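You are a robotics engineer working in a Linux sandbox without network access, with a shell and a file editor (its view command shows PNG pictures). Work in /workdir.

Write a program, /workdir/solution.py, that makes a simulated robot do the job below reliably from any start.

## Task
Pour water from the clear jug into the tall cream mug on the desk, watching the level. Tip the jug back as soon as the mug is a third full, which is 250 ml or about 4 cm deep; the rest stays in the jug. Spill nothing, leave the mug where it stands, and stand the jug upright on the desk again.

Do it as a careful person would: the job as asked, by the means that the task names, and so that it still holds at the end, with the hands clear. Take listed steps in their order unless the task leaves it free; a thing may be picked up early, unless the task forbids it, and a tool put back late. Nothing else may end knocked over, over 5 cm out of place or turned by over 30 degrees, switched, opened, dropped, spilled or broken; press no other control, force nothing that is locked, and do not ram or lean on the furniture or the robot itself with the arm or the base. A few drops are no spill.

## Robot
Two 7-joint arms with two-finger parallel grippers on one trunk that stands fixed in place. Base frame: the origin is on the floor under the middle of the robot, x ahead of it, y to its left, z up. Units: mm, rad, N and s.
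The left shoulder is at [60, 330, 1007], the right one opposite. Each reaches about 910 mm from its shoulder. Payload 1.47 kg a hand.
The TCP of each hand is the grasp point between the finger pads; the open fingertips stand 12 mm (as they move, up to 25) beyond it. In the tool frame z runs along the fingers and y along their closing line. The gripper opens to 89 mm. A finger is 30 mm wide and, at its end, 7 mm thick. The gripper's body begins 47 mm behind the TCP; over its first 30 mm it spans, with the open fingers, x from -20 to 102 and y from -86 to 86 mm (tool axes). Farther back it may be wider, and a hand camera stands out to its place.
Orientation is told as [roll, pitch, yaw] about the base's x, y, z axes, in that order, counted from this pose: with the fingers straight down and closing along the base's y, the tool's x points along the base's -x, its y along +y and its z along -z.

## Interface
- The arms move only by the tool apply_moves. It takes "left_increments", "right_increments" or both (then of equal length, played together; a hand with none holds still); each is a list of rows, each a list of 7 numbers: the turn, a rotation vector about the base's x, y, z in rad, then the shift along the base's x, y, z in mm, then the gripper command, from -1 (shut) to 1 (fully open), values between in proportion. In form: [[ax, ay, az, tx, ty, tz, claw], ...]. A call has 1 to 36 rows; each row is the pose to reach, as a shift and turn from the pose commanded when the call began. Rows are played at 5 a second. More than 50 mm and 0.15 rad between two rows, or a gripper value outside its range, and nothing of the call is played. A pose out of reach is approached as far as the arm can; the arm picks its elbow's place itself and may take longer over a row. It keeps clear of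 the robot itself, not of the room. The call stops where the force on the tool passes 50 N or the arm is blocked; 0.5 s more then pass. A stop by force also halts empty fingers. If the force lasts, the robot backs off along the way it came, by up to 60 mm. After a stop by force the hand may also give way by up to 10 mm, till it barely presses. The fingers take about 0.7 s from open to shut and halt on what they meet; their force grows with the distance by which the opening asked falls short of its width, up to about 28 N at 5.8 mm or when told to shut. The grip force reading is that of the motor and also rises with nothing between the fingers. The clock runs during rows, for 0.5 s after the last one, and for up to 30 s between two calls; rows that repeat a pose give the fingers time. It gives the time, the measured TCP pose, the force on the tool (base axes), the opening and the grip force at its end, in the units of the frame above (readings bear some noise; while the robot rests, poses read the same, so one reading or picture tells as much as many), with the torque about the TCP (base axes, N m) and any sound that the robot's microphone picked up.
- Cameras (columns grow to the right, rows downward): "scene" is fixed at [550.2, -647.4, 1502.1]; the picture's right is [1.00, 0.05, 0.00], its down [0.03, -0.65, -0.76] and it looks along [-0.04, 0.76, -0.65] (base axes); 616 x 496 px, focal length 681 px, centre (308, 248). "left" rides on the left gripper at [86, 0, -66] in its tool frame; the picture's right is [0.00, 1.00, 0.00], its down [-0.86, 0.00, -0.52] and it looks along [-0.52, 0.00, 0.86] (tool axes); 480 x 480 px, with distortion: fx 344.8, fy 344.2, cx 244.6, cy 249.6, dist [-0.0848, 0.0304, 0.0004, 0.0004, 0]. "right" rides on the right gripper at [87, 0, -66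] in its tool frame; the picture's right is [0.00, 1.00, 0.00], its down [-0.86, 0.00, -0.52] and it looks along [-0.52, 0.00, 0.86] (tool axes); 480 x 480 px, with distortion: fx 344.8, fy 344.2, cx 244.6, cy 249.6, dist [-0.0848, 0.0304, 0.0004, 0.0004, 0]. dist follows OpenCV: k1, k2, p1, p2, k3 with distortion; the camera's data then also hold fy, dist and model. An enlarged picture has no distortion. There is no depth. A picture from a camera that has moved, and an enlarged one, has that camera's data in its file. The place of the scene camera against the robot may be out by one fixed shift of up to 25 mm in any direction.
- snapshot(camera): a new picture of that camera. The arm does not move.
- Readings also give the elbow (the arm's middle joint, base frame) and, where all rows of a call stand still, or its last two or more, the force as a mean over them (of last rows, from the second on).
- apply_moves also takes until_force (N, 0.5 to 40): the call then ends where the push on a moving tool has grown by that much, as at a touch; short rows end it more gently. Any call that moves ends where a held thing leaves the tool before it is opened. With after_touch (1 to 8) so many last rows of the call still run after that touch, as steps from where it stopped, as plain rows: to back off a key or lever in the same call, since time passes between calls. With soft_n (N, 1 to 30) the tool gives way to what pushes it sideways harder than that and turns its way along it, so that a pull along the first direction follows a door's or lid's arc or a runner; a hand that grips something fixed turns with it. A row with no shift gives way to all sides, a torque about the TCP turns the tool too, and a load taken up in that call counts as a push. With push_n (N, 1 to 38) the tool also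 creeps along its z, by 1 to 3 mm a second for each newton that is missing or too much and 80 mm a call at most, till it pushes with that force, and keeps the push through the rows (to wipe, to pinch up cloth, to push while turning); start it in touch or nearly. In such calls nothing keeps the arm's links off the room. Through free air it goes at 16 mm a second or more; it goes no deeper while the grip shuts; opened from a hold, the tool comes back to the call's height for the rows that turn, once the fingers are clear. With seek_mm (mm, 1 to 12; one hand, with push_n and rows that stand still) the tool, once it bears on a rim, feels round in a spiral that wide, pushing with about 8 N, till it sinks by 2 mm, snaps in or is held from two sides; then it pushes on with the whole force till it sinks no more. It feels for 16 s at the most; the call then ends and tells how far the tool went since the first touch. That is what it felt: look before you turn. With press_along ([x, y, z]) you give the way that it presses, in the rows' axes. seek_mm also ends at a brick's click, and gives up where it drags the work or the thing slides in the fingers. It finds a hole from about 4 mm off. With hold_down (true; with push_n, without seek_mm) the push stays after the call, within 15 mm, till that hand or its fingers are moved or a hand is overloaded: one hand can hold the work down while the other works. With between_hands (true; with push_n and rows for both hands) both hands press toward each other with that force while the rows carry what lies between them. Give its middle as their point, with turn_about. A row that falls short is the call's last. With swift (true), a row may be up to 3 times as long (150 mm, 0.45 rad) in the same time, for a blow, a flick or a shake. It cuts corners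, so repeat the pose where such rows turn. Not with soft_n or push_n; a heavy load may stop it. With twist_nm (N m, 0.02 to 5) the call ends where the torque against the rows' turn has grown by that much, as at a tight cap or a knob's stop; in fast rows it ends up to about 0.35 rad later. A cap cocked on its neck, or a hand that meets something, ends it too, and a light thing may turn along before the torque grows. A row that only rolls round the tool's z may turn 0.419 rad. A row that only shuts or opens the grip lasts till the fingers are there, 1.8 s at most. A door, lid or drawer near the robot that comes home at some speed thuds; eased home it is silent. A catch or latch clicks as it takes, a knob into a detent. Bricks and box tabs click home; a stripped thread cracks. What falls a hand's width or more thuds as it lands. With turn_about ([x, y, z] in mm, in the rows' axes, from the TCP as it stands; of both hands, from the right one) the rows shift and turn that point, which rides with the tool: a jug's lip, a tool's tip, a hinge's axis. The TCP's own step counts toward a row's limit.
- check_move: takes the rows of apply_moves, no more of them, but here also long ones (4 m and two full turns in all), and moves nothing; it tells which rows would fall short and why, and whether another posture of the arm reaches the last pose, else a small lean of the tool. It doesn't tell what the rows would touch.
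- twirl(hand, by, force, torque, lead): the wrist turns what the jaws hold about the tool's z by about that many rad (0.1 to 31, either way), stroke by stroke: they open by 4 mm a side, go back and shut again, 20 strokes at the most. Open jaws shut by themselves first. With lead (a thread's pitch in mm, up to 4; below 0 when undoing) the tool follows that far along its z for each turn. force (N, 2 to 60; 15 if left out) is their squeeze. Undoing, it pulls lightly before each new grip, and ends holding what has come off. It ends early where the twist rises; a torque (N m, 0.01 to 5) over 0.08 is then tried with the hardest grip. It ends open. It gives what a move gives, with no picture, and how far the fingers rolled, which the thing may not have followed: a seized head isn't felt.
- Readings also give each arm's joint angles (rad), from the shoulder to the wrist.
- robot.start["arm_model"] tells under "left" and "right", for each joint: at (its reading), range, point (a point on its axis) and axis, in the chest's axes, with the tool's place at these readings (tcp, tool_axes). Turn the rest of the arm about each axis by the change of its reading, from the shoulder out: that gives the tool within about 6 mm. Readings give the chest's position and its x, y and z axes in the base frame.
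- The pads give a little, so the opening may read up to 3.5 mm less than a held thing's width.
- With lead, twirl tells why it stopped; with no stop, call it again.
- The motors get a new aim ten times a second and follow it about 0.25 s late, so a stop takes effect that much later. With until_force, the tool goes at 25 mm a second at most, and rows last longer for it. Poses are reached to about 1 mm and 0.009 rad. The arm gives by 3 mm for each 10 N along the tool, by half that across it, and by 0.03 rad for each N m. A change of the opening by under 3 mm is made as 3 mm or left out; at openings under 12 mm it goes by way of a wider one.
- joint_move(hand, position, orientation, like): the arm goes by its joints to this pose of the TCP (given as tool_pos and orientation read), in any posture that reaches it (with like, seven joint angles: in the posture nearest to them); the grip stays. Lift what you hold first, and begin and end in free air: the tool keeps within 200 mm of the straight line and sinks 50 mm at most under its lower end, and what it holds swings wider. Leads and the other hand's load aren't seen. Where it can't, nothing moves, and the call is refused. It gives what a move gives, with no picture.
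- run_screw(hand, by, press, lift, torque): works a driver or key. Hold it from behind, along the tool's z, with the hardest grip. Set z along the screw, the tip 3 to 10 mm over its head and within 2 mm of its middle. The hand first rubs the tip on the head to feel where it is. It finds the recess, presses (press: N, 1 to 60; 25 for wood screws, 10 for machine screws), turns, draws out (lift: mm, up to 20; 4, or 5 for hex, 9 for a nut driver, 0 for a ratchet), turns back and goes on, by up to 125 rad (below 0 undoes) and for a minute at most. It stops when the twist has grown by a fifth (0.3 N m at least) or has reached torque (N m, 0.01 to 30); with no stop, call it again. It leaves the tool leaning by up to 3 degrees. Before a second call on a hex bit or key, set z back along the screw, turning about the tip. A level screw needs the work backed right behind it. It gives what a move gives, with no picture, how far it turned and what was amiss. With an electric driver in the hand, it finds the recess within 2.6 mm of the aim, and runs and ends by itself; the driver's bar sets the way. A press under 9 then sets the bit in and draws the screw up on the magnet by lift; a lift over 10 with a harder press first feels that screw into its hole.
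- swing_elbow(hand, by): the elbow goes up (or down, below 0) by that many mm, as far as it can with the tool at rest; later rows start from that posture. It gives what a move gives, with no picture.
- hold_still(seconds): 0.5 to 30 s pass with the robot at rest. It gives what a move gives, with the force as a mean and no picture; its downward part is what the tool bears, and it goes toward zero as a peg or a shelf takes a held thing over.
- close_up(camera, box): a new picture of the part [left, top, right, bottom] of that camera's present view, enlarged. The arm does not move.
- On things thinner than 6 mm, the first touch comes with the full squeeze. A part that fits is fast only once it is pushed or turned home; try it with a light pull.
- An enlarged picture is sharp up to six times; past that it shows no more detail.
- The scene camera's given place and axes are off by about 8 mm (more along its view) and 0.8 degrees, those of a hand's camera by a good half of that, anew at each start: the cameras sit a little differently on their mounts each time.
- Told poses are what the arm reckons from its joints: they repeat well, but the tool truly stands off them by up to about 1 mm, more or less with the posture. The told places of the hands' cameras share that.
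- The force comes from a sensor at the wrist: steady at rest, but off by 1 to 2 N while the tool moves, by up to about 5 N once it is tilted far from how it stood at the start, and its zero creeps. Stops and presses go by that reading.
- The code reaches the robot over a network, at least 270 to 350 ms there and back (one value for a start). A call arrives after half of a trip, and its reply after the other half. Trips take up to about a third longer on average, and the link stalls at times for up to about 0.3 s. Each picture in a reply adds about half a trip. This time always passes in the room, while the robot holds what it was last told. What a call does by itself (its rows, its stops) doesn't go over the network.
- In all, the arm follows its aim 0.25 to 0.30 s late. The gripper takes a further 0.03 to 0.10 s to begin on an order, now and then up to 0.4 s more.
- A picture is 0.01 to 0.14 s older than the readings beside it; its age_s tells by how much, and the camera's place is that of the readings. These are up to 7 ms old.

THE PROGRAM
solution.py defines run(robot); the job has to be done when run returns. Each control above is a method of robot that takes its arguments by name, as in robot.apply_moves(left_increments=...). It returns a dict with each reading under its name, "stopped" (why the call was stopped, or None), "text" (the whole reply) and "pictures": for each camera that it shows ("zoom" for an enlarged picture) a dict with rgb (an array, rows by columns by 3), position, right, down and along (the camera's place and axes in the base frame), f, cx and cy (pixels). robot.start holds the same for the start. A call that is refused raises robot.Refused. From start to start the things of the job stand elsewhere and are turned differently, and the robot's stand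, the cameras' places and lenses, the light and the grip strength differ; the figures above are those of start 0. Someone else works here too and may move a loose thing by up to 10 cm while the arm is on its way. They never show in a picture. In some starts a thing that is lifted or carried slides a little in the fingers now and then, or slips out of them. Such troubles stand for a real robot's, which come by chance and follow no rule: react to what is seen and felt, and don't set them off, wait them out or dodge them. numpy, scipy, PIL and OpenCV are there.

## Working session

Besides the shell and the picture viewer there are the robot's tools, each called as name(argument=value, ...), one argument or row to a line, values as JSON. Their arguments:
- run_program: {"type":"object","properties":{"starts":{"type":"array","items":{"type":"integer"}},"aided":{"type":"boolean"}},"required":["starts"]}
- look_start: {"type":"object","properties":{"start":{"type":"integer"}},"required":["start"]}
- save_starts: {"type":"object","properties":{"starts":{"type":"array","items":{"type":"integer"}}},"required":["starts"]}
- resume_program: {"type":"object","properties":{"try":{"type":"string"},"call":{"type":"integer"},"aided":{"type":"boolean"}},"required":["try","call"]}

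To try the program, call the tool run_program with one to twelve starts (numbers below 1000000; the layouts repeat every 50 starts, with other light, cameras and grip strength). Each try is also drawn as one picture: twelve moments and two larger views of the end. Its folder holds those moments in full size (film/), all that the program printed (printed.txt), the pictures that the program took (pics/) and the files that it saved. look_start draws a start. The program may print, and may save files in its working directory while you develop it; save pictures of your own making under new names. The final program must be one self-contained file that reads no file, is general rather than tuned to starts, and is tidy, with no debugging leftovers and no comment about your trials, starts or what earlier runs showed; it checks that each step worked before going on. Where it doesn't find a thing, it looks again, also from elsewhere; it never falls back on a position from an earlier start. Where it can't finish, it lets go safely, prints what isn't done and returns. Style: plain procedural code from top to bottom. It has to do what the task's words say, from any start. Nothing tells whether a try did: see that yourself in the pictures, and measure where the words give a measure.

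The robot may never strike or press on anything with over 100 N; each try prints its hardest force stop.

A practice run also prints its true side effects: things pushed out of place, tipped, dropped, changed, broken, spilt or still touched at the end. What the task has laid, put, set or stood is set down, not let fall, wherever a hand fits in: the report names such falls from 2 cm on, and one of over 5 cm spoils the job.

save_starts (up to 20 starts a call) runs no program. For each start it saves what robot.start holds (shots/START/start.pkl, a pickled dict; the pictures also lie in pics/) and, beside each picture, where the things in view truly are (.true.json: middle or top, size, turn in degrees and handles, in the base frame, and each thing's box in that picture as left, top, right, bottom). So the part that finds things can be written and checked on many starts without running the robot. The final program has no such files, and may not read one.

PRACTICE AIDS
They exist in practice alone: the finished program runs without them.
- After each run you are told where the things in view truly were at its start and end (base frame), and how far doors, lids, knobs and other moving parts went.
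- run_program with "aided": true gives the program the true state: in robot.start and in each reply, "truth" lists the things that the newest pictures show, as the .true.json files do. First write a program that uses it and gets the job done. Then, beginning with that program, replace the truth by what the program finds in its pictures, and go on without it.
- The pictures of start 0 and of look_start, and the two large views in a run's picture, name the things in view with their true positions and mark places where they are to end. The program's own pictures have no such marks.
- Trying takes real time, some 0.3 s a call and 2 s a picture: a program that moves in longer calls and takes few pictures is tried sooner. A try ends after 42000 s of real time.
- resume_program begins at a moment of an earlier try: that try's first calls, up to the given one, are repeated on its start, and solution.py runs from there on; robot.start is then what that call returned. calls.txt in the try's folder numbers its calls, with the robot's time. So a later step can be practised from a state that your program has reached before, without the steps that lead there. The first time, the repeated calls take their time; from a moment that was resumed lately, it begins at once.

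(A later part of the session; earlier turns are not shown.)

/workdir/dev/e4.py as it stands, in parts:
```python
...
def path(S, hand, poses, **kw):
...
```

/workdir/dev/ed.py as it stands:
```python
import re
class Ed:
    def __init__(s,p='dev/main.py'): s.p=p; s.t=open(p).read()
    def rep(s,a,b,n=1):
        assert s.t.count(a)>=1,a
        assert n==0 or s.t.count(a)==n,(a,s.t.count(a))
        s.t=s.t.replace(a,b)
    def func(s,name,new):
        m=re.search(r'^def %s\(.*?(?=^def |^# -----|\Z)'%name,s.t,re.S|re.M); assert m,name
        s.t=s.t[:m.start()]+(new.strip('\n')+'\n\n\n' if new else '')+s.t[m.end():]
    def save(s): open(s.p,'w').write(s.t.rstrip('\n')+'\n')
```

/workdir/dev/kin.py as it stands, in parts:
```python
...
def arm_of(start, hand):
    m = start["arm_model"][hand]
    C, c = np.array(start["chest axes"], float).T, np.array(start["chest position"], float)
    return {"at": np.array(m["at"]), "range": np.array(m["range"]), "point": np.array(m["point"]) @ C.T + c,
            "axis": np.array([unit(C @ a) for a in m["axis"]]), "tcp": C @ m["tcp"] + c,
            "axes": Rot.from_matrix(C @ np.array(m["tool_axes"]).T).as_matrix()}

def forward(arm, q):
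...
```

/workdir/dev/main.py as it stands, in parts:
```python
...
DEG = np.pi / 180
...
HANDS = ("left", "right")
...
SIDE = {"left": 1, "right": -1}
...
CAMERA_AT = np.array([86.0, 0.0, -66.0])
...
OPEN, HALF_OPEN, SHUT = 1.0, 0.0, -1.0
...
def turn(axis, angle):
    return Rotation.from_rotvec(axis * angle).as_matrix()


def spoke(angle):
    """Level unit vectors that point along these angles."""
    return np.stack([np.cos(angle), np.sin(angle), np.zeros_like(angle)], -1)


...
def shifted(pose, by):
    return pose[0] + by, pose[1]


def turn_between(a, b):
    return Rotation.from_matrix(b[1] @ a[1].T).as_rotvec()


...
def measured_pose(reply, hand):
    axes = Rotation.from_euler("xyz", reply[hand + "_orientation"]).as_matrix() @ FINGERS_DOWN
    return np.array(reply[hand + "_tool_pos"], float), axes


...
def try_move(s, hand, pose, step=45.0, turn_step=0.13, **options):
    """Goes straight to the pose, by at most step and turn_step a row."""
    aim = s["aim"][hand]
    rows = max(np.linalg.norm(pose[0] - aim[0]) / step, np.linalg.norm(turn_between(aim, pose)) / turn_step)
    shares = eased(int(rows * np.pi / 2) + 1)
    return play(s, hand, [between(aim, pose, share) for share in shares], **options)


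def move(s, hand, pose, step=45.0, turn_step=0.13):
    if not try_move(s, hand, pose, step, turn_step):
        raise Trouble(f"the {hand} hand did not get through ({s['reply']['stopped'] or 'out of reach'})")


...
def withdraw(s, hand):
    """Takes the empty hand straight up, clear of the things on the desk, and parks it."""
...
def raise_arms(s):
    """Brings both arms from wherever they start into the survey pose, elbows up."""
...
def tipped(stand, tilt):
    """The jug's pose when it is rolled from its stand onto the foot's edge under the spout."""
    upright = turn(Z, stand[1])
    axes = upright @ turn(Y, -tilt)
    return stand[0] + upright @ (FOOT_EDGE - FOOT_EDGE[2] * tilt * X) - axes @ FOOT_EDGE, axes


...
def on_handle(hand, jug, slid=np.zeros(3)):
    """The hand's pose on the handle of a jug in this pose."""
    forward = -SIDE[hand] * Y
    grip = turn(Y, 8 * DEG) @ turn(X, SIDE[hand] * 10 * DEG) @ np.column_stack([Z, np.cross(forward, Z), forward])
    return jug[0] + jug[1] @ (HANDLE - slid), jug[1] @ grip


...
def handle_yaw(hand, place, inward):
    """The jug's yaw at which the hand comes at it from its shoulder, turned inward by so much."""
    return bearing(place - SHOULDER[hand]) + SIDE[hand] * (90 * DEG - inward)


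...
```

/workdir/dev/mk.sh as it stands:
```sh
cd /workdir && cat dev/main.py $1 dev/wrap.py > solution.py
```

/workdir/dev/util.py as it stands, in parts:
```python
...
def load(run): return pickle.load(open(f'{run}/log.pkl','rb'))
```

View /workdir/pics/m.png

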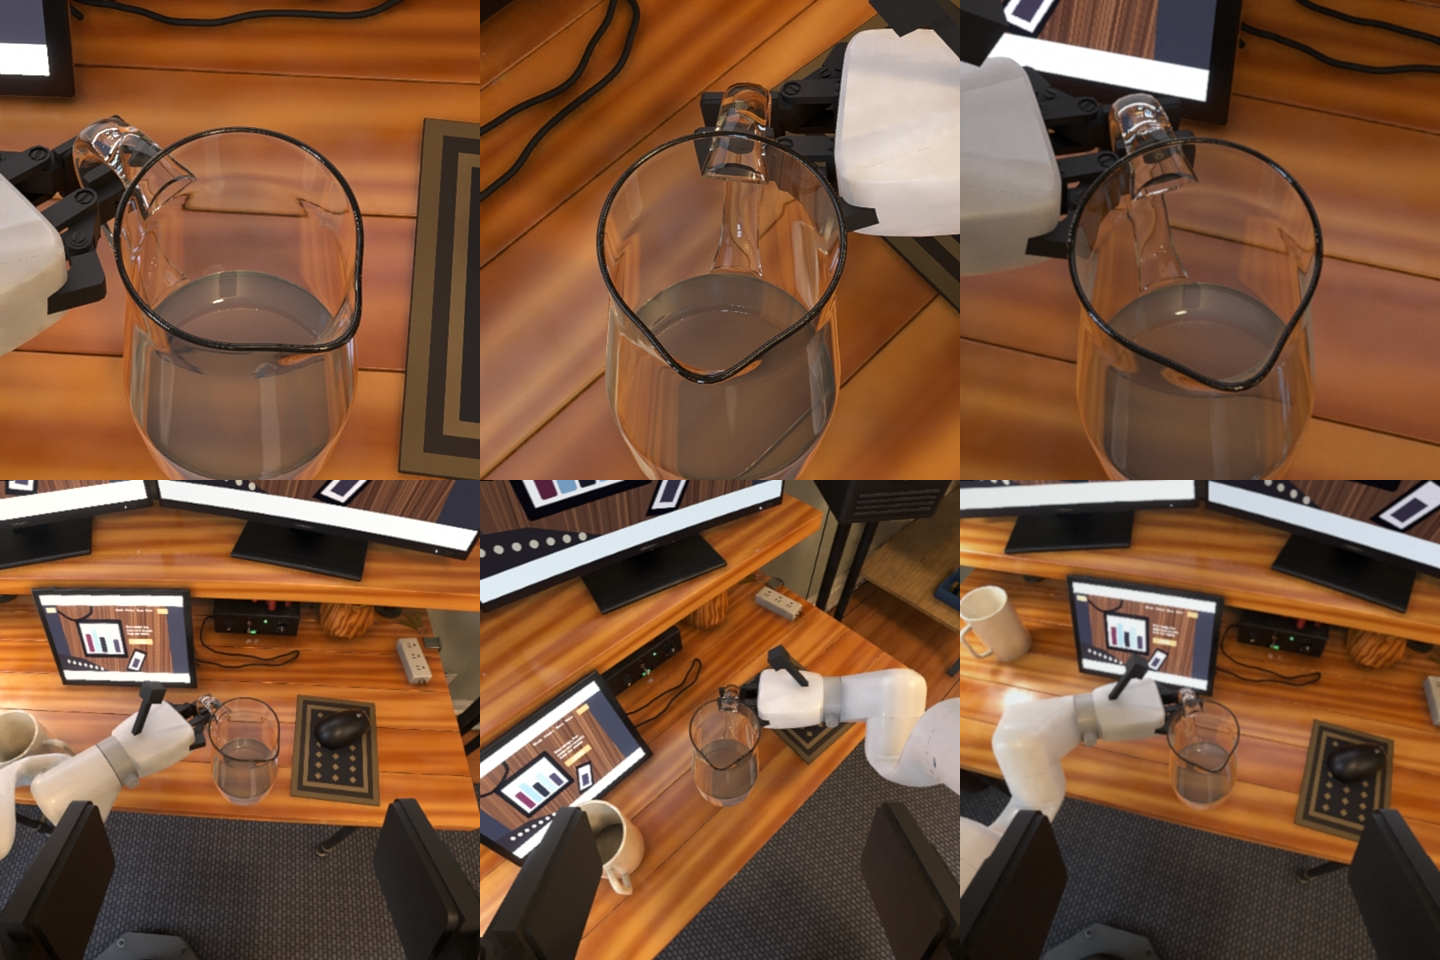

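```bash
cd /workdir; python3 - <<'E'
import sys; sys.path.insert(0,'dev')
from ed import Ed
e=Ed()
e.rep('HANDLE = np.array([105.5, 0.0, 128.0])','HANDLE = np.array([106.5, 0.0, 136.0])')
e.rep('grip = turn(Y, 8 * DEG) @ turn(X, SIDE[hand] * 10 * DEG) @ np','grip = turn(Y, 3 * DEG) @ np')
e.save()
E
(echo 'Rot=Rotation'; cat dev/kin.py; cat <<'E'

def run(robot):
    s = {"robot": robot, "reply": robot.start, "aim": {hand: measured_pose(robot.start, hand) for hand in HANDS}, "grip": {hand: OPEN for hand in HANDS}}
    raise_arms(s)
    arm = arm_of(robot.start, "left")
    for x, y, inward in ((730, 0, 10), (730, 0, -10), (730, 0, -30), (735, 40, 30), (730, -40, 0), (735, 100, 45), (735, 120, 10)):
        h = np.array([x, y, 740.]); yaw = handle_yaw("left", h - 106 * spoke(handle_yaw("left", h, inward * DEG)), inward * DEG)
        pose = on_handle("left", tipped((h - 106.5 * spoke(yaw), yaw), 0))
        s["grip"]["left"] = HALF_OPEN
        move(s, "left", shifted(pose, 200 * Z - 70 * pose[1][:, 2])); move(s, "left", shifted(pose, 10 * Z), 20)
        for down in range(0, 75, 5):
            ok = try_move(s, "left", shifted(pose, -down * Z), 3, until_force=4)
            m = measured_pose(s["reply"], "left")
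            off = np.linalg.norm(turn_between(m, pose)) * 247
            if not ok or m[0][2] - (pose[0][2] - down) > 2 or off > 3.5: break
        p, R, pts, ax = forward(arm, s["reply"]["left_joint angles"])
        print(inward, "down", down, ok, round(off, 1), "wrist", pts[5] - [485, 0, 740], "axis6", ax[5], "axis5", ax[4], "q5,6", s["reply"]["left_joint angles"][4:6])
        withdraw(s, "left")
E
) > dev/x2.py; sh dev/mk.sh dev/x2.py
```

```text
(no output)
```

run_program(
  starts=[21],
  aided=true,
)

```text
start 21: the program ran to its end; ended at 241 s after 114 calls; force stops 0; side effects: none; picture: runs/017_start21/film.png
truly, at the start (base frame, mm): water jug middle [559.0, -186.0, 845.0], turned -42.0 degrees; mug middle [775.0, 336.0, 808.0], turned 165.0 degrees
truly, at the end (base frame, mm): water jug middle [559.0, -186.0, 845.0], turned -42.0 degrees; mug middle [775.0, 336.0, 808.0], turned 165.0 degrees; far screen middle [962.0, 167.0, 1136.0], turned -74.0 degrees
truly, parts that move: far screen power button slides from 0 (shut) to 2 (open) mm: -0 at the start, -0 to -0 on the way, -0 at the end; audio interface gain knob turns from 0 (shut) to 270 (open) degrees: 0 at the start, 0 to 0 on the way, 0 at the end; audio interface phantom switch turns from 0 (shut) to 50 (open) degrees: -0 at the start, -0 to -0 on the way, -0 at the end; audio interface monitor knob turns from 0 (shut) to 270 (open) degrees: 135 at the start, 135 to 135 on the way, 135 at the end
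10 down 70 True 0.9 wrist [ 37.2 140.9 126.8] axis6 [-0.6 -0.6 -0.6] axis5 [-0.6 -0.2  0.8] q5,6 [2.951, 1.248]
-10 down 10 True 1.9 wrist [ 5.7 65.8 63.4] axis6 [ 0.4  0.8 -0.5] axis5 [-0.2  0.6  0.8] q5,6 [-0.119, -1.143]
   ! start 36 stopped in row 3 (left hand): the arm was blocked (hand on something outside); the command []
-30 down 25 False 0.7 wrist [ 1.7 49.3 51.9] axis6 [0.  0.9 0.5] axis5 [-0.9 -0.2  0.4] q5,6 [1.143, -0.483]
30 down 70 True 1.3 wrist [102.6 239.6 137.1] axis6 [-0.8 -0.4 -0.4] axis5 [-0.5  0.2  0.8] q5,6 [2.023, 1.07]
0 down 70 True 1.2 wrist [ 42.6 100.8 142.3] axis6 [-0.6 -0.8 -0.1] axis5 [-0.5  0.3  0.8] q5,6 [2.913, 1.005]
45 down 70 True 1.0 wrist [126.5 318.4 130.3] axis6 [-0.8 -0.3 -0.6] axis5 [-0.6  0.1  0.8] q5,6 [1.759, 1.264]
10 down 70 True 0.9 wrist [ 39.6 250.1 141.6] axis6 [-0.6 -0.8 -0.2] axis5 [-0.4  0.   0.9] q5,6 [2.665, 1.201]
```

```bash
cd /workdir; cat > /tmp/e.py <<'E'
import sys,glob; sys.path.insert(0,'dev')
from util import *
from main import *
Rot=Rotation; exec(open('dev/kin.py').read())
np.set_printoptions(precision=0,suppress=True,linewidth=200)
for run,sel in (('015_start21',lambda t,i:i==203),('015_start21',lambda t,i:t.endswith('_pour')),('014_start9',lambda t,i:t.endswith('_pour')),('015_start25',lambda t,i:t.endswith('_pour')),('015_start13',lambda t,i:t.endswith('_pour'))):
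    k=int(run.split('start')[1]); st=pickle.load(open(f'shots/{k}/start.pkl','rb'))
    t,r=[(t,r) for i,(t,r) in enumerate(load('runs/'+run)) if sel(t,i) and 'left_tool_pos' in r][0]
    print(run,t)
    for h in HANDS:
        p,R,pts,ax=forward(arm_of(st,h),r[h+'_joint angles']); print('  ',h,'tcp',p,'j7',pts[6],'wrist',pts[5],'elbow',pts[3],'cam',p+R@CAMERA_AT,r[h+'_joint angles'])
E
python3 /tmp/e.py
```

```text
015_start21 203_start
   left tcp [ 639.  439. 1109.] j7 [ 568.  309. 1129.] wrist [ 588.  187. 1135.] elbow [ 240.  140. 1148.] cam [ 660.  363. 1183.] [1.009, 1.023, -1.306, 1.454, 2.58, -0.742, -2.18]
   right tcp [ 623.  156. 1213.] j7 [ 526.   74. 1293.] wrist [ 444.  -17. 1282.] elbow [ 188. -258. 1266.] cam [ 615.  149. 1321.] [0.368, 0.351, 0.417, 1.424, -0.325, 0.393, 0.225]
015_start21 405_pour
   left tcp [649. 436. 989.] j7 [ 579.  305. 1007.] wrist [593. 184. 989.] elbow [ 260.  124. 1083.] cam [ 676.  355. 1056.] [0.969, 1.237, -1.159, 1.504, 2.51, -0.707, -1.96]
   right tcp [ 628.  182. 1208.] j7 [ 532.   96. 1285.] wrist [ 453.    3. 1271.] elbow [ 203. -243. 1253.] cam [ 619.  174. 1316.] [0.424, 0.431, 0.394, 1.34, -0.36, 0.377, 0.225]
014_start9 086_pour
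   left tcp [759. 374. 998.] j7 [ 644.  280. 1017.] wrist [608. 165. 993.] elbow [ 267.  126. 1070.] cam [ 754.  289. 1065.] [0.944, 1.286, -1.183, 1.384, 2.339, -0.394, -1.866]
   right tcp [ 672.   94. 1208.] j7 [ 566.   21. 1285.] wrist [ 474.  -60. 1271.] elbow [ 193. -270. 1267.] cam [ 662.   87. 1316.] [0.297, 0.342, 0.365, 1.459, -0.283, 0.337, 0.185]
015_start25 096_pour
   left tcp [ 771.  420. 1007.] j7 [ 639.  352. 1026.] wrist [ 518.  368. 1010.] elbow [ 268.  135. 1092.] cam [ 748.  338. 1074.] [0.934, 1.243, -1.381, 1.974, 0.04, -0.51, 0.38]
   right tcp [ 678.  133. 1210.] j7 [ 575.   56. 1287.] wrist [ 482.  -23. 1272.] elbow [ 206. -239. 1250.] cam [ 668.  126. 1318.] [0.497, 0.44, 0.19, 1.297, -0.175, 0.384, 0.105]
015_start13 224_pour
   left tcp [689. 452. 971.] j7 [585. 345. 989.] wrist [523. 258. 928.] elbow [ 232.   88. 1028.] cam [ 693.  367. 1038.] [1.122, 1.45, -1.292, 1.904, 1.765, -0.18, -1.021]
   right tcp [ 641.  170. 1209.] j7 [ 543.   87. 1286.] wrist [ 465.   -8. 1273.] elbow [ 214. -252. 1250.] cam [ 632.  162. 1317.] [0.323, 0.457, 0.506, 1.319, -0.456, 0.401, 0.283]
```

```bash
cd /workdir && wc -l dev/main.py && sed -n 1,420p dev/main.py
```

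```text
998 dev/main.py
"""Pours 250 ml of water from the clear jug into the cream mug and stands the jug up again.

One hand takes the jug from the side, with a finger through its handle; the camera of the other
hand watches the level in the mug. Upright, the full jug is too much of a lever for that grip, so
it is first rolled onto the edge of its foot and carried tilted. Where the handle points the wrong
way, the jug is turned beforehand with a pinch on its rim.

Units: mm, rad, N, ml. A pose is (place, axes). The jug's frame has its origin in the middle of
the foot, x toward the handle and z up. A stand is (place, yaw) of the upright jug.
"""
import warnings
from itertools import chain, islice, product

import cv2
import numpy as np
from scipy.optimize import least_squares
from scipy.spatial.transform import Rotation

X, Y, Z = np.eye(3)
DEG = np.pi / 180

# The robot
HANDS = ("left", "right")
OTHER = {"left": "right", "right": "left"}
SIDE = {"left": 1, "right": -1}
SHOULDER = {hand: np.array([60.0, 330.0 * SIDE[hand], 1007.0]) for hand in HANDS}
FINGERS_DOWN = np.diag([-1.0, 1.0, -1.0])
CAMERA_AT = np.array([86.0, 0.0, -66.0])
CAMERA_AXES = Rotation.from_euler("zy", [90 * DEG, -31.1 * DEG]).as_matrix()
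ELBOW_UP = [0.0, 0.4, 0.0, 1.5, 0.0, 1.0, 0.0]
WRIST_REACH = 615.0
OPEN, HALF_OPEN, SHUT = 1.0, 0.0, -1.0
HAND_BALLS = np.array([[0, 0, -10, 40], [0, 35, -75, 48], [0, -35, -75, 48], [86, 0, -66, 35],
                       [0, 0, -140, 60], [0, 0, -200, 60], [-40, 0, -260, 80]], float)

# The desk. What stands on it is told from its near left corner: (x from, y from, y to, z from, z to)
DESK = 740.0
DESK_AREA = (np.array([720.0, 40.0]), (260.0, 520.0))
SURVEY_AT = {"left": np.array([690.0, 200.0, 850.0]), "right": np.array([660.0, -150.0, 850.0])}
FURNITURE = ((360, -1400, -90, 175, 600),   # shelf and screens
             (267, -780, -467, 0, 50),      # tablet, leaning back
             (290, -780, -467, 50, 100),
             (313, -780, -467, 100, 150),
             (335, -780, -467, 150, 205),
             (275, -140, -95, 285, 330),    # lamp
             (315, -145, -90, 200, 285))
MOUSE_MAT = -980.0

# The jug and the mug
RIM_HEIGHT = {"jug": 209.0, "mug": 135.0}
HANDLE = np.array([106.5, 0.0, 136.0])
LIP = np.array([-61.0, 0.0, 210.0])
FOOT_EDGE = np.array([-54.0, 0.0, 4.0])
JUG_BALLS = np.array([[0, 0, 50, 60], [0, 0, 105, 58], [0, 0, 160, 54], [-48, 0, 200, 16], [85, 0, 160, 30], [85, 0, 100, 30]]
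                     + [[radius * np.cos(angle), radius * np.sin(angle), height, 16]
                        for radius, height in ((45, 12), (37, 198)) for angle in np.arange(8) * 45 * DEG])
MUG_REACH = 93.0
MUG_BORE = 46.0
ML_PER_MM = np.pi * MUG_BORE ** 2 / 1000
ML_PER_N = 1000 / 9.81
CARRY_TILT, READY_TILT, LAST_TILT = 48 * DEG, 54 * DEG, 100 * DEG
CARRY_HEIGHT = DESK + 205

# The pour
WANTED, ENOUGH = 250.0, 225.0
PORTION = 48.0          # for each step of tilt; enough for a steady stream, as a trickle sprays
ML_PER_DEG = 24.5
AT_ONCE = 0.6           # the share of the water set going that arrives within one step
RUN_ON = 0.3            # the share of a step's water that still follows when the jug is tipped back

AROUND = np.arange(0, 360, 4) * DEG


class Trouble(Exception):
    """A step has not worked."""


# ---------------------------------------------------------------- geometry

def unit(vector):
    return vector / np.linalg.norm(vector)


def turn(axis, angle):
    return Rotation.from_rotvec(axis * angle).as_matrix()


def spoke(angle):
    """Level unit vectors that point along these angles."""
    return np.stack([np.cos(angle), np.sin(angle), np.zeros_like(angle)], -1)


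def bearing(vector):
    return np.arctan2(vector[1], vector[0])


def wrapped(angle):
    return (angle + np.pi) % (2 * np.pi) - np.pi


def apart(a, b):
    return np.linalg.norm((a - b)[:2])


def shifted(pose, by):
    return pose[0] + by, pose[1]


def turn_between(a, b):
    return Rotation.from_matrix(b[1] @ a[1].T).as_rotvec()


def between(a, b, share):
    return a[0] + share * (b[0] - a[0]), turn(turn_between(a, b), share) @ a[1]


def eased(count):
    """Shares of a way that begins and ends gently."""
    return (1 - np.cos(np.arange(1, count + 1) * np.pi / count)) / 2


# ---------------------------------------------------------------- moving

def measured_pose(reply, hand):
    axes = Rotation.from_euler("xyz", reply[hand + "_orientation"]).as_matrix() @ FINGERS_DOWN
    return np.array(reply[hand + "_tool_pos"], float), axes


def rows_for(s, hand, poses):
    aim = s["aim"][hand]
    rows = [np.r_[turn_between(aim, pose), pose[0] - aim[0], s["grip"][hand]].tolist() for pose in poses]
    return {hand + "_increments": rows}


def play(s, hand, poses, **options):
    """Plays the poses as rows. Tells whether the hand went all the way."""
    for first in range(0, len(poses), 36):
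        part = poses[first:first + 36]
        reply = s["reply"] = s["robot"].apply_moves(**rows_for(s, hand, part), **options)
        if reply["stopped"] or "out of reach" in reply["text"]:
            s["aim"][hand] = measured_pose(reply, hand)
            return False
        s["aim"][hand] = part[-1]
    return True


def try_move(s, hand, pose, step=45.0, turn_step=0.13, **options):
    """Goes straight to the pose, by at most step and turn_step a row."""
    aim = s["aim"][hand]
    rows = max(np.linalg.norm(pose[0] - aim[0]) / step, np.linalg.norm(turn_between(aim, pose)) / turn_step)
    shares = eased(int(rows * np.pi / 2) + 1)
    return play(s, hand, [between(aim, pose, share) for share in shares], **options)


def move(s, hand, pose, step=45.0, turn_step=0.13):
    if not try_move(s, hand, pose, step, turn_step):
        raise Trouble(f"the {hand} hand did not get through ({s['reply']['stopped'] or 'out of reach'})")


def set_grip(s, hand, grip):
    """Opens or shuts the fingers and gives their opening."""
    s["grip"][hand] = grip
    play(s, hand, [s["aim"][hand]] * 5)
    return s["reply"][hand + "_grip_width"]


def downward_force(s, hand, seconds=0.6):
    s["reply"] = s["robot"].hold_still(seconds=seconds)
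    return -s["reply"][hand + "_mean force"][2]


def in_reach(s, hand, poses):
    return "every row is in reach" in s["robot"].check_move(**rows_for(s, hand, poses))["text"]


def wrist_distance(hand, pose):
    """How far the wrist joint has to be from the shoulder for this pose."""
    place, axes = pose
    outward = Z + spoke(bearing(place - SHOULDER[hand]))
    across = unit(outward - axes[:, 2] * (outward @ axes[:, 2]))
    return np.linalg.norm(place - 247 * axes[:, 2] - 76 * across - SHOULDER[hand])


def look_pose(hand, target, distance, elevation, roll=0.0):
    """The pose from which the hand's camera looks down at the target, from the side of its own shoulder."""
    back = spoke(bearing(SHOULDER[hand] - target))
    along = -np.cos(elevation) * back - np.sin(elevation) * Z
    down = turn(along, roll) @ unit(back - along * (back @ along))
    axes = np.column_stack([np.cross(down, along), down, along]) @ CAMERA_AXES.T
    return target - distance * along - axes @ CAMERA_AT, axes


def survey_pose(hand):
    return look_pose(hand, SURVEY_AT[hand], 560, 78 * DEG)


def park(s, hand):
    s["grip"][hand] = OPEN
    move(s, hand, survey_pose(hand))
    s["aim"][hand] = measured_pose(s["reply"], hand)[0], s["aim"][hand][1]


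def fingers_down(hand, place):
    """A pose toward this place that is easy to reach, with the fingers down and the wrist in the middle of its turn."""
    ahead = spoke(bearing(place - SHOULDER[hand]))
    return place - max(0, apart(place, SHOULDER[hand]) - 540) * ahead, np.column_stack([ahead, np.cross(-Z, ahead), -Z])


def withdraw(s, hand):
    """Takes the empty hand straight up, clear of the things on the desk, and parks it."""
    place, axes = s["aim"][hand]
    try_move(s, hand, (np.r_[place[:2], max(place[2], DESK + 310)], axes), 30)
    if s["aim"][hand][0][2] < DESK + 250:
        raise Trouble(f"the {hand} hand did not get clear of the desk")
    if axes[2, 2] < -0.8:
        move(s, hand, fingers_down(hand, s["aim"][hand][0]))
    park(s, hand)


def raise_arms(s):
    """Brings both arms from wherever they start into the survey pose, elbows up."""
    waiting = list(HANDS)
    for hand in HANDS * 2:
        if hand in waiting:
            place, axes = survey_pose(hand)
            with warnings.catch_warnings():
                warnings.simplefilter("ignore")
                angles = Rotation.from_matrix(axes @ FINGERS_DOWN).as_euler("xyz")
            try:
                s["reply"] = s["robot"].joint_move(hand=hand, position=place.tolist(),
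                                                   orientation=angles.tolist(), like=ELBOW_UP)
            except s["robot"].Refused:
                continue
            s["aim"][hand] = measured_pose(s["reply"], hand) if s["reply"]["stopped"] else (place, axes)
            waiting.remove(hand)
    for hand in waiting:
        park(s, hand)


# ---------------------------------------------------------------- pictures

def project(pic, points):
    rays = points - pic["position"]
    depth = np.maximum(rays @ pic["along"], 1.0)
    x, y = rays @ pic["right"] / depth, rays @ pic["down"] / depth
    k1, k2 = pic["dist"][:2] if "dist" in pic else (0.0, 0.0)
    off_axis = np.minimum(x * x + y * y, 1.5)
    gain = 1 + k1 * off_axis + k2 * off_axis ** 2
    return np.stack([pic["cx"] + pic["f"] * gain * x, pic["cy"] + pic.get("fy", pic["f"]) * gain * y], -1)


def sample(pic, layer, points):
    """The layer's values where the picture shows these points; NaN outside it."""
    return cv2.remap(layer, project(pic, points).astype(np.float32), None, cv2.INTER_LINEAR, borderValue=np.nan)


def log_channel(pic, channel):
    return np.log(pic["rgb"][..., channel].astype(np.float32) + 25)


def camera_axes(pic):
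    return np.column_stack([pic["right"], pic["down"], pic["along"]])


def take_picture(s, camera, around=None, radius=None):
    """A whole picture, or a close-up of the ball around a point, with the camera's place corrected."""
    if around is None:
        pic = s["robot"].snapshot(camera=camera)["pictures"][camera]
    else:
        lens = s["robot"].start["pictures"][camera]
        place, axes = s["aim"][camera]
        x, y, depth = (around - place - axes @ CAMERA_AT) @ axes @ CAMERA_AXES
        size = lens["rgb"].shape[0]
        half = np.clip(lens["f"] * radius / depth, size / 12, size / 2)
        middle = np.clip(np.array([lens["cx"], lens["cy"]]) + lens["f"] * np.array([x, y]) / depth, half, size - half)
        box = np.r_[middle - half, middle + half].round().astype(int).tolist()
        pic = s["robot"].close_up(camera=camera, box=box)["pictures"]["zoom"]
    return dict(pic, position=pic["position"] + camera_axes(pic) @ s["camera_error"][camera])


def rim_radius(thing, angle):
    """The rim's middle line; the jug's has its spout at 180 degrees."""
    if thing == "mug":
        return np.full(np.shape(angle), 49.3)
    return 48.5 + 12.5 * np.exp(-(wrapped(angle - np.pi) / 0.328) ** 2)


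def rim_layer(pic, thing):
    return log_channel(pic, 0 if thing == "jug" else 2)


def rim_contrast(thing, across, blur):
    """How much a line looks like the rim: the jug's is a dark stroke, the mug's a bright band.

    across(offset) gives the picture's values so many mm outside the line.
    """
    if thing == "jug":
        contrast = np.minimum(across(-2 - blur), across(2 + blur)) - (across(-0.6) + across(0.6)) / 2
    else:
        contrast = across(2 - blur) - across(2 + blur) + across(blur - 2) - across(-2 - blur)
    return np.nan_to_num(contrast)


def rim_candidates(pic, thing, middle, axes, extent):
    """The places within extent of middle, in the plane of axes, that are most clearly ringed by a rim."""
    step, border = 1.5, 40
    us, vs = (np.arange(-half - border * step, half + border * step, step) for half in extent)
    grid = middle + us[:, None, None] * axes[:, 0] + vs[None, :, None] * axes[:, 1]
    pixels_a_step = pic["f"] * step / np.linalg.norm(middle - pic["position"])
    flat = sample(pic, cv2.GaussianBlur(rim_layer(pic, thing), (0, 0), 0.4 * pixels_a_step), grid)
    score = np.zeros((len(us) - 2 * border, len(vs) - 2 * border), np.float32)

    def ring_part(way, radius):
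        def across(offset):
            i, j = np.rint(border + way[:2] * (radius + offset) / step).astype(int)
            return flat[i:i + score.shape[0], j:j + score.shape[1]]
        return rim_contrast(thing, across, 2.2)

    for way in spoke(AROUND[::2]):
        score += np.clip(np.max([ring_part(way, radius) for radius in (47.5, 49.0, 50.5)], 0), 0, 0.5)
    places = []
    for _ in range(4):
        i, j = np.unravel_index(score.argmax(), score.shape)
        places.append(grid[i + border, j + border])
        score[max(i - 8, 0):i + 9, max(j - 8, 0):j + 9] = 0
    return places


def fit_rim(pic, thing, middle, axes, scale=1.0):
    """Fits the outline in the plane of axes. "seen" is the share of it that the picture bears out."""
    layer = rim_layer(pic, thing)
    blur = np.clip(1.3 * np.linalg.norm(middle - pic["position"]) / pic["f"], 0.8, 2.2)
    radius = rim_radius(thing, AROUND)
    slope = (rim_radius(thing, AROUND + 0.01) - rim_radius(thing, AROUND - 0.01)) / 0.02
    cos, sin = np.cos(AROUND), np.sin(AROUND)
    effect = np.column_stack([cos + sin * slope / radius, sin - cos * slope / radius, -slope, radius])
    for reach in (5.0, 3.0, 2.0):
        offsets = np.arange(-reach, reach + 0.01, 0.25)
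        ways = (spoke(AROUND) @ axes.T)[:, None]
        radii = (scale * radius[:, None] + offsets)[..., None]
        contrast = rim_contrast(thing, lambda offset: sample(pic, layer, middle + ways * (radii + offset)), blur)
        miss, weight = offsets[contrast.argmax(1)], np.clip(contrast.max(1) / 0.3, 0, 1)
        change = least_squares(lambda c: np.r_[weight * (effect @ c - miss), c * [0.02, 0.02, 2, 8]],
                               np.zeros(4), loss="cauchy", f_scale=0.7).x
        middle, axes, scale = middle + axes[:, :2] @ change[:2], axes @ turn(Z, change[2]), scale + change[3]
    return {"middle": middle, "axes": axes, "scale": scale, "pic": pic,
            "by_size": pic["position"] + (middle - pic["position"]) / scale,
            "seen": np.mean(weight * (np.abs(effect @ change - miss) < 1.0))}


def fit_spout(rim):
    """Turns a fitted jug rim so that its spout lies where the dark line leaves the circle."""
    layer = rim_layer(rim["pic"], "jug")
    sector = np.arange(164, 197, 4) * DEG
    ways = spoke(AROUND[:, None] + sector) @ rim["axes"].T

    def support(radius):
        def contrast(shift):
            radii = (rim["scale"] * radius + shift)[:, None]
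            return rim_contrast("jug", lambda offset: sample(rim["pic"], layer, rim["middle"] + ways * (radii + offset)), 2.0)
        return np.clip(np.max([contrast(shift) for shift in (-1, 0, 1)], 0), 0, 0.5).sum(1)

    score = support(rim_radius("jug", sector)) - support(rim_radius("jug", 0 * sector))
    return fit_rim(rim["pic"], "jug", rim["middle"], rim["axes"] @ turn(Z, AROUND[score.argmax()]), rim["scale"])


def find_rim(pic, thing, middle, extent, axes=np.eye(3)):
    """The thing's rim within extent of middle, or None."""
    rims = [fit_rim(pic, thing, place, axes) for place in rim_candidates(pic, thing, middle, axes, extent)]
    if thing == "jug":
        rims = [fit_spout(rim) for rim in rims]
    rim = max(rims, key=lambda rim: rim["seen"])
    return rim if rim["seen"] > (0.45 if thing == "jug" else 0.55) and abs(rim["scale"] - 1) < 0.1 else None


def find_on_desk(pic, thing):
    middle, extent = DESK_AREA
    return find_rim(pic, thing, np.r_[middle, DESK + RIM_HEIGHT[thing]], extent)


def find_desk_corner(pic):
    """The near left corner of the orange desk top, or None."""
    xs, ys = np.arange(380.0, 920.0, 2), np.arange(-100.0, 760.0, 2)
    grid = np.stack(np.meshgrid(xs, ys, [DESK], indexing="ij"), -1)[:, :, 0]
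    warmth = sample(pic, log_channel(pic, 0) - log_channel(pic, 2), grid)

    def border(places, values):
        strength = np.clip(np.nan_to_num(values[6:] - values[:-6]), 0, 0.5).mean(1)
        strength = np.convolve(strength, np.ones(5) / 5, "same")
        return places[strength.argmax() + 3] if strength.max() > 0.12 else None

    front = border(xs, warmth[xs < 700][:, ys < 450])
    end = front and border(ys[::-1], warmth[(xs > front) & (xs < front + 300)][:, ys > 450].T[::-1])
    return np.array([front, end, DESK]) if end else None


def far_wall(rim, layer):
    """Heights over the mug's foot, and the layer's values there on the inner wall that faces the camera."""
    pic = dict(rim["pic"], position=rim["pic"]["position"] + rim["middle"] - rim["by_size"])
    heights = np.arange(-10.0, 90.0, 0.25)
    ways = spoke(bearing(rim["middle"] - pic["position"]) + np.arange(-30, 31) * DEG)
    wall = rim["middle"] + MUG_BORE * ways + (heights - RIM_HEIGHT["mug"])[:, None, None] * Z
    return heights, np.median(sample(pic, layer, wall), 1)


def step_in(heights, values, low, high):
    """The height between low and high where the values rise most, and by how much."""
    kernel = np.r_[np.ones(8), 0, -np.ones(8)] / 8
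    rise = np.nan_to_num(np.convolve(values, kernel, "same")) * ((heights > low) & (heights < high))
    return heights[rise.argmax()], rise.max()


def floor_height(rim):
    """The height of the dark line at which the empty mug's floor meets its wall."""
    heights, values = far_wall(rim, log_channel(rim["pic"], 1))
    height, rise = step_in(heights, values, 2, 13)
    return height if rise > 0.03 else 7.5


def volume_seen(s, rim, about):
```

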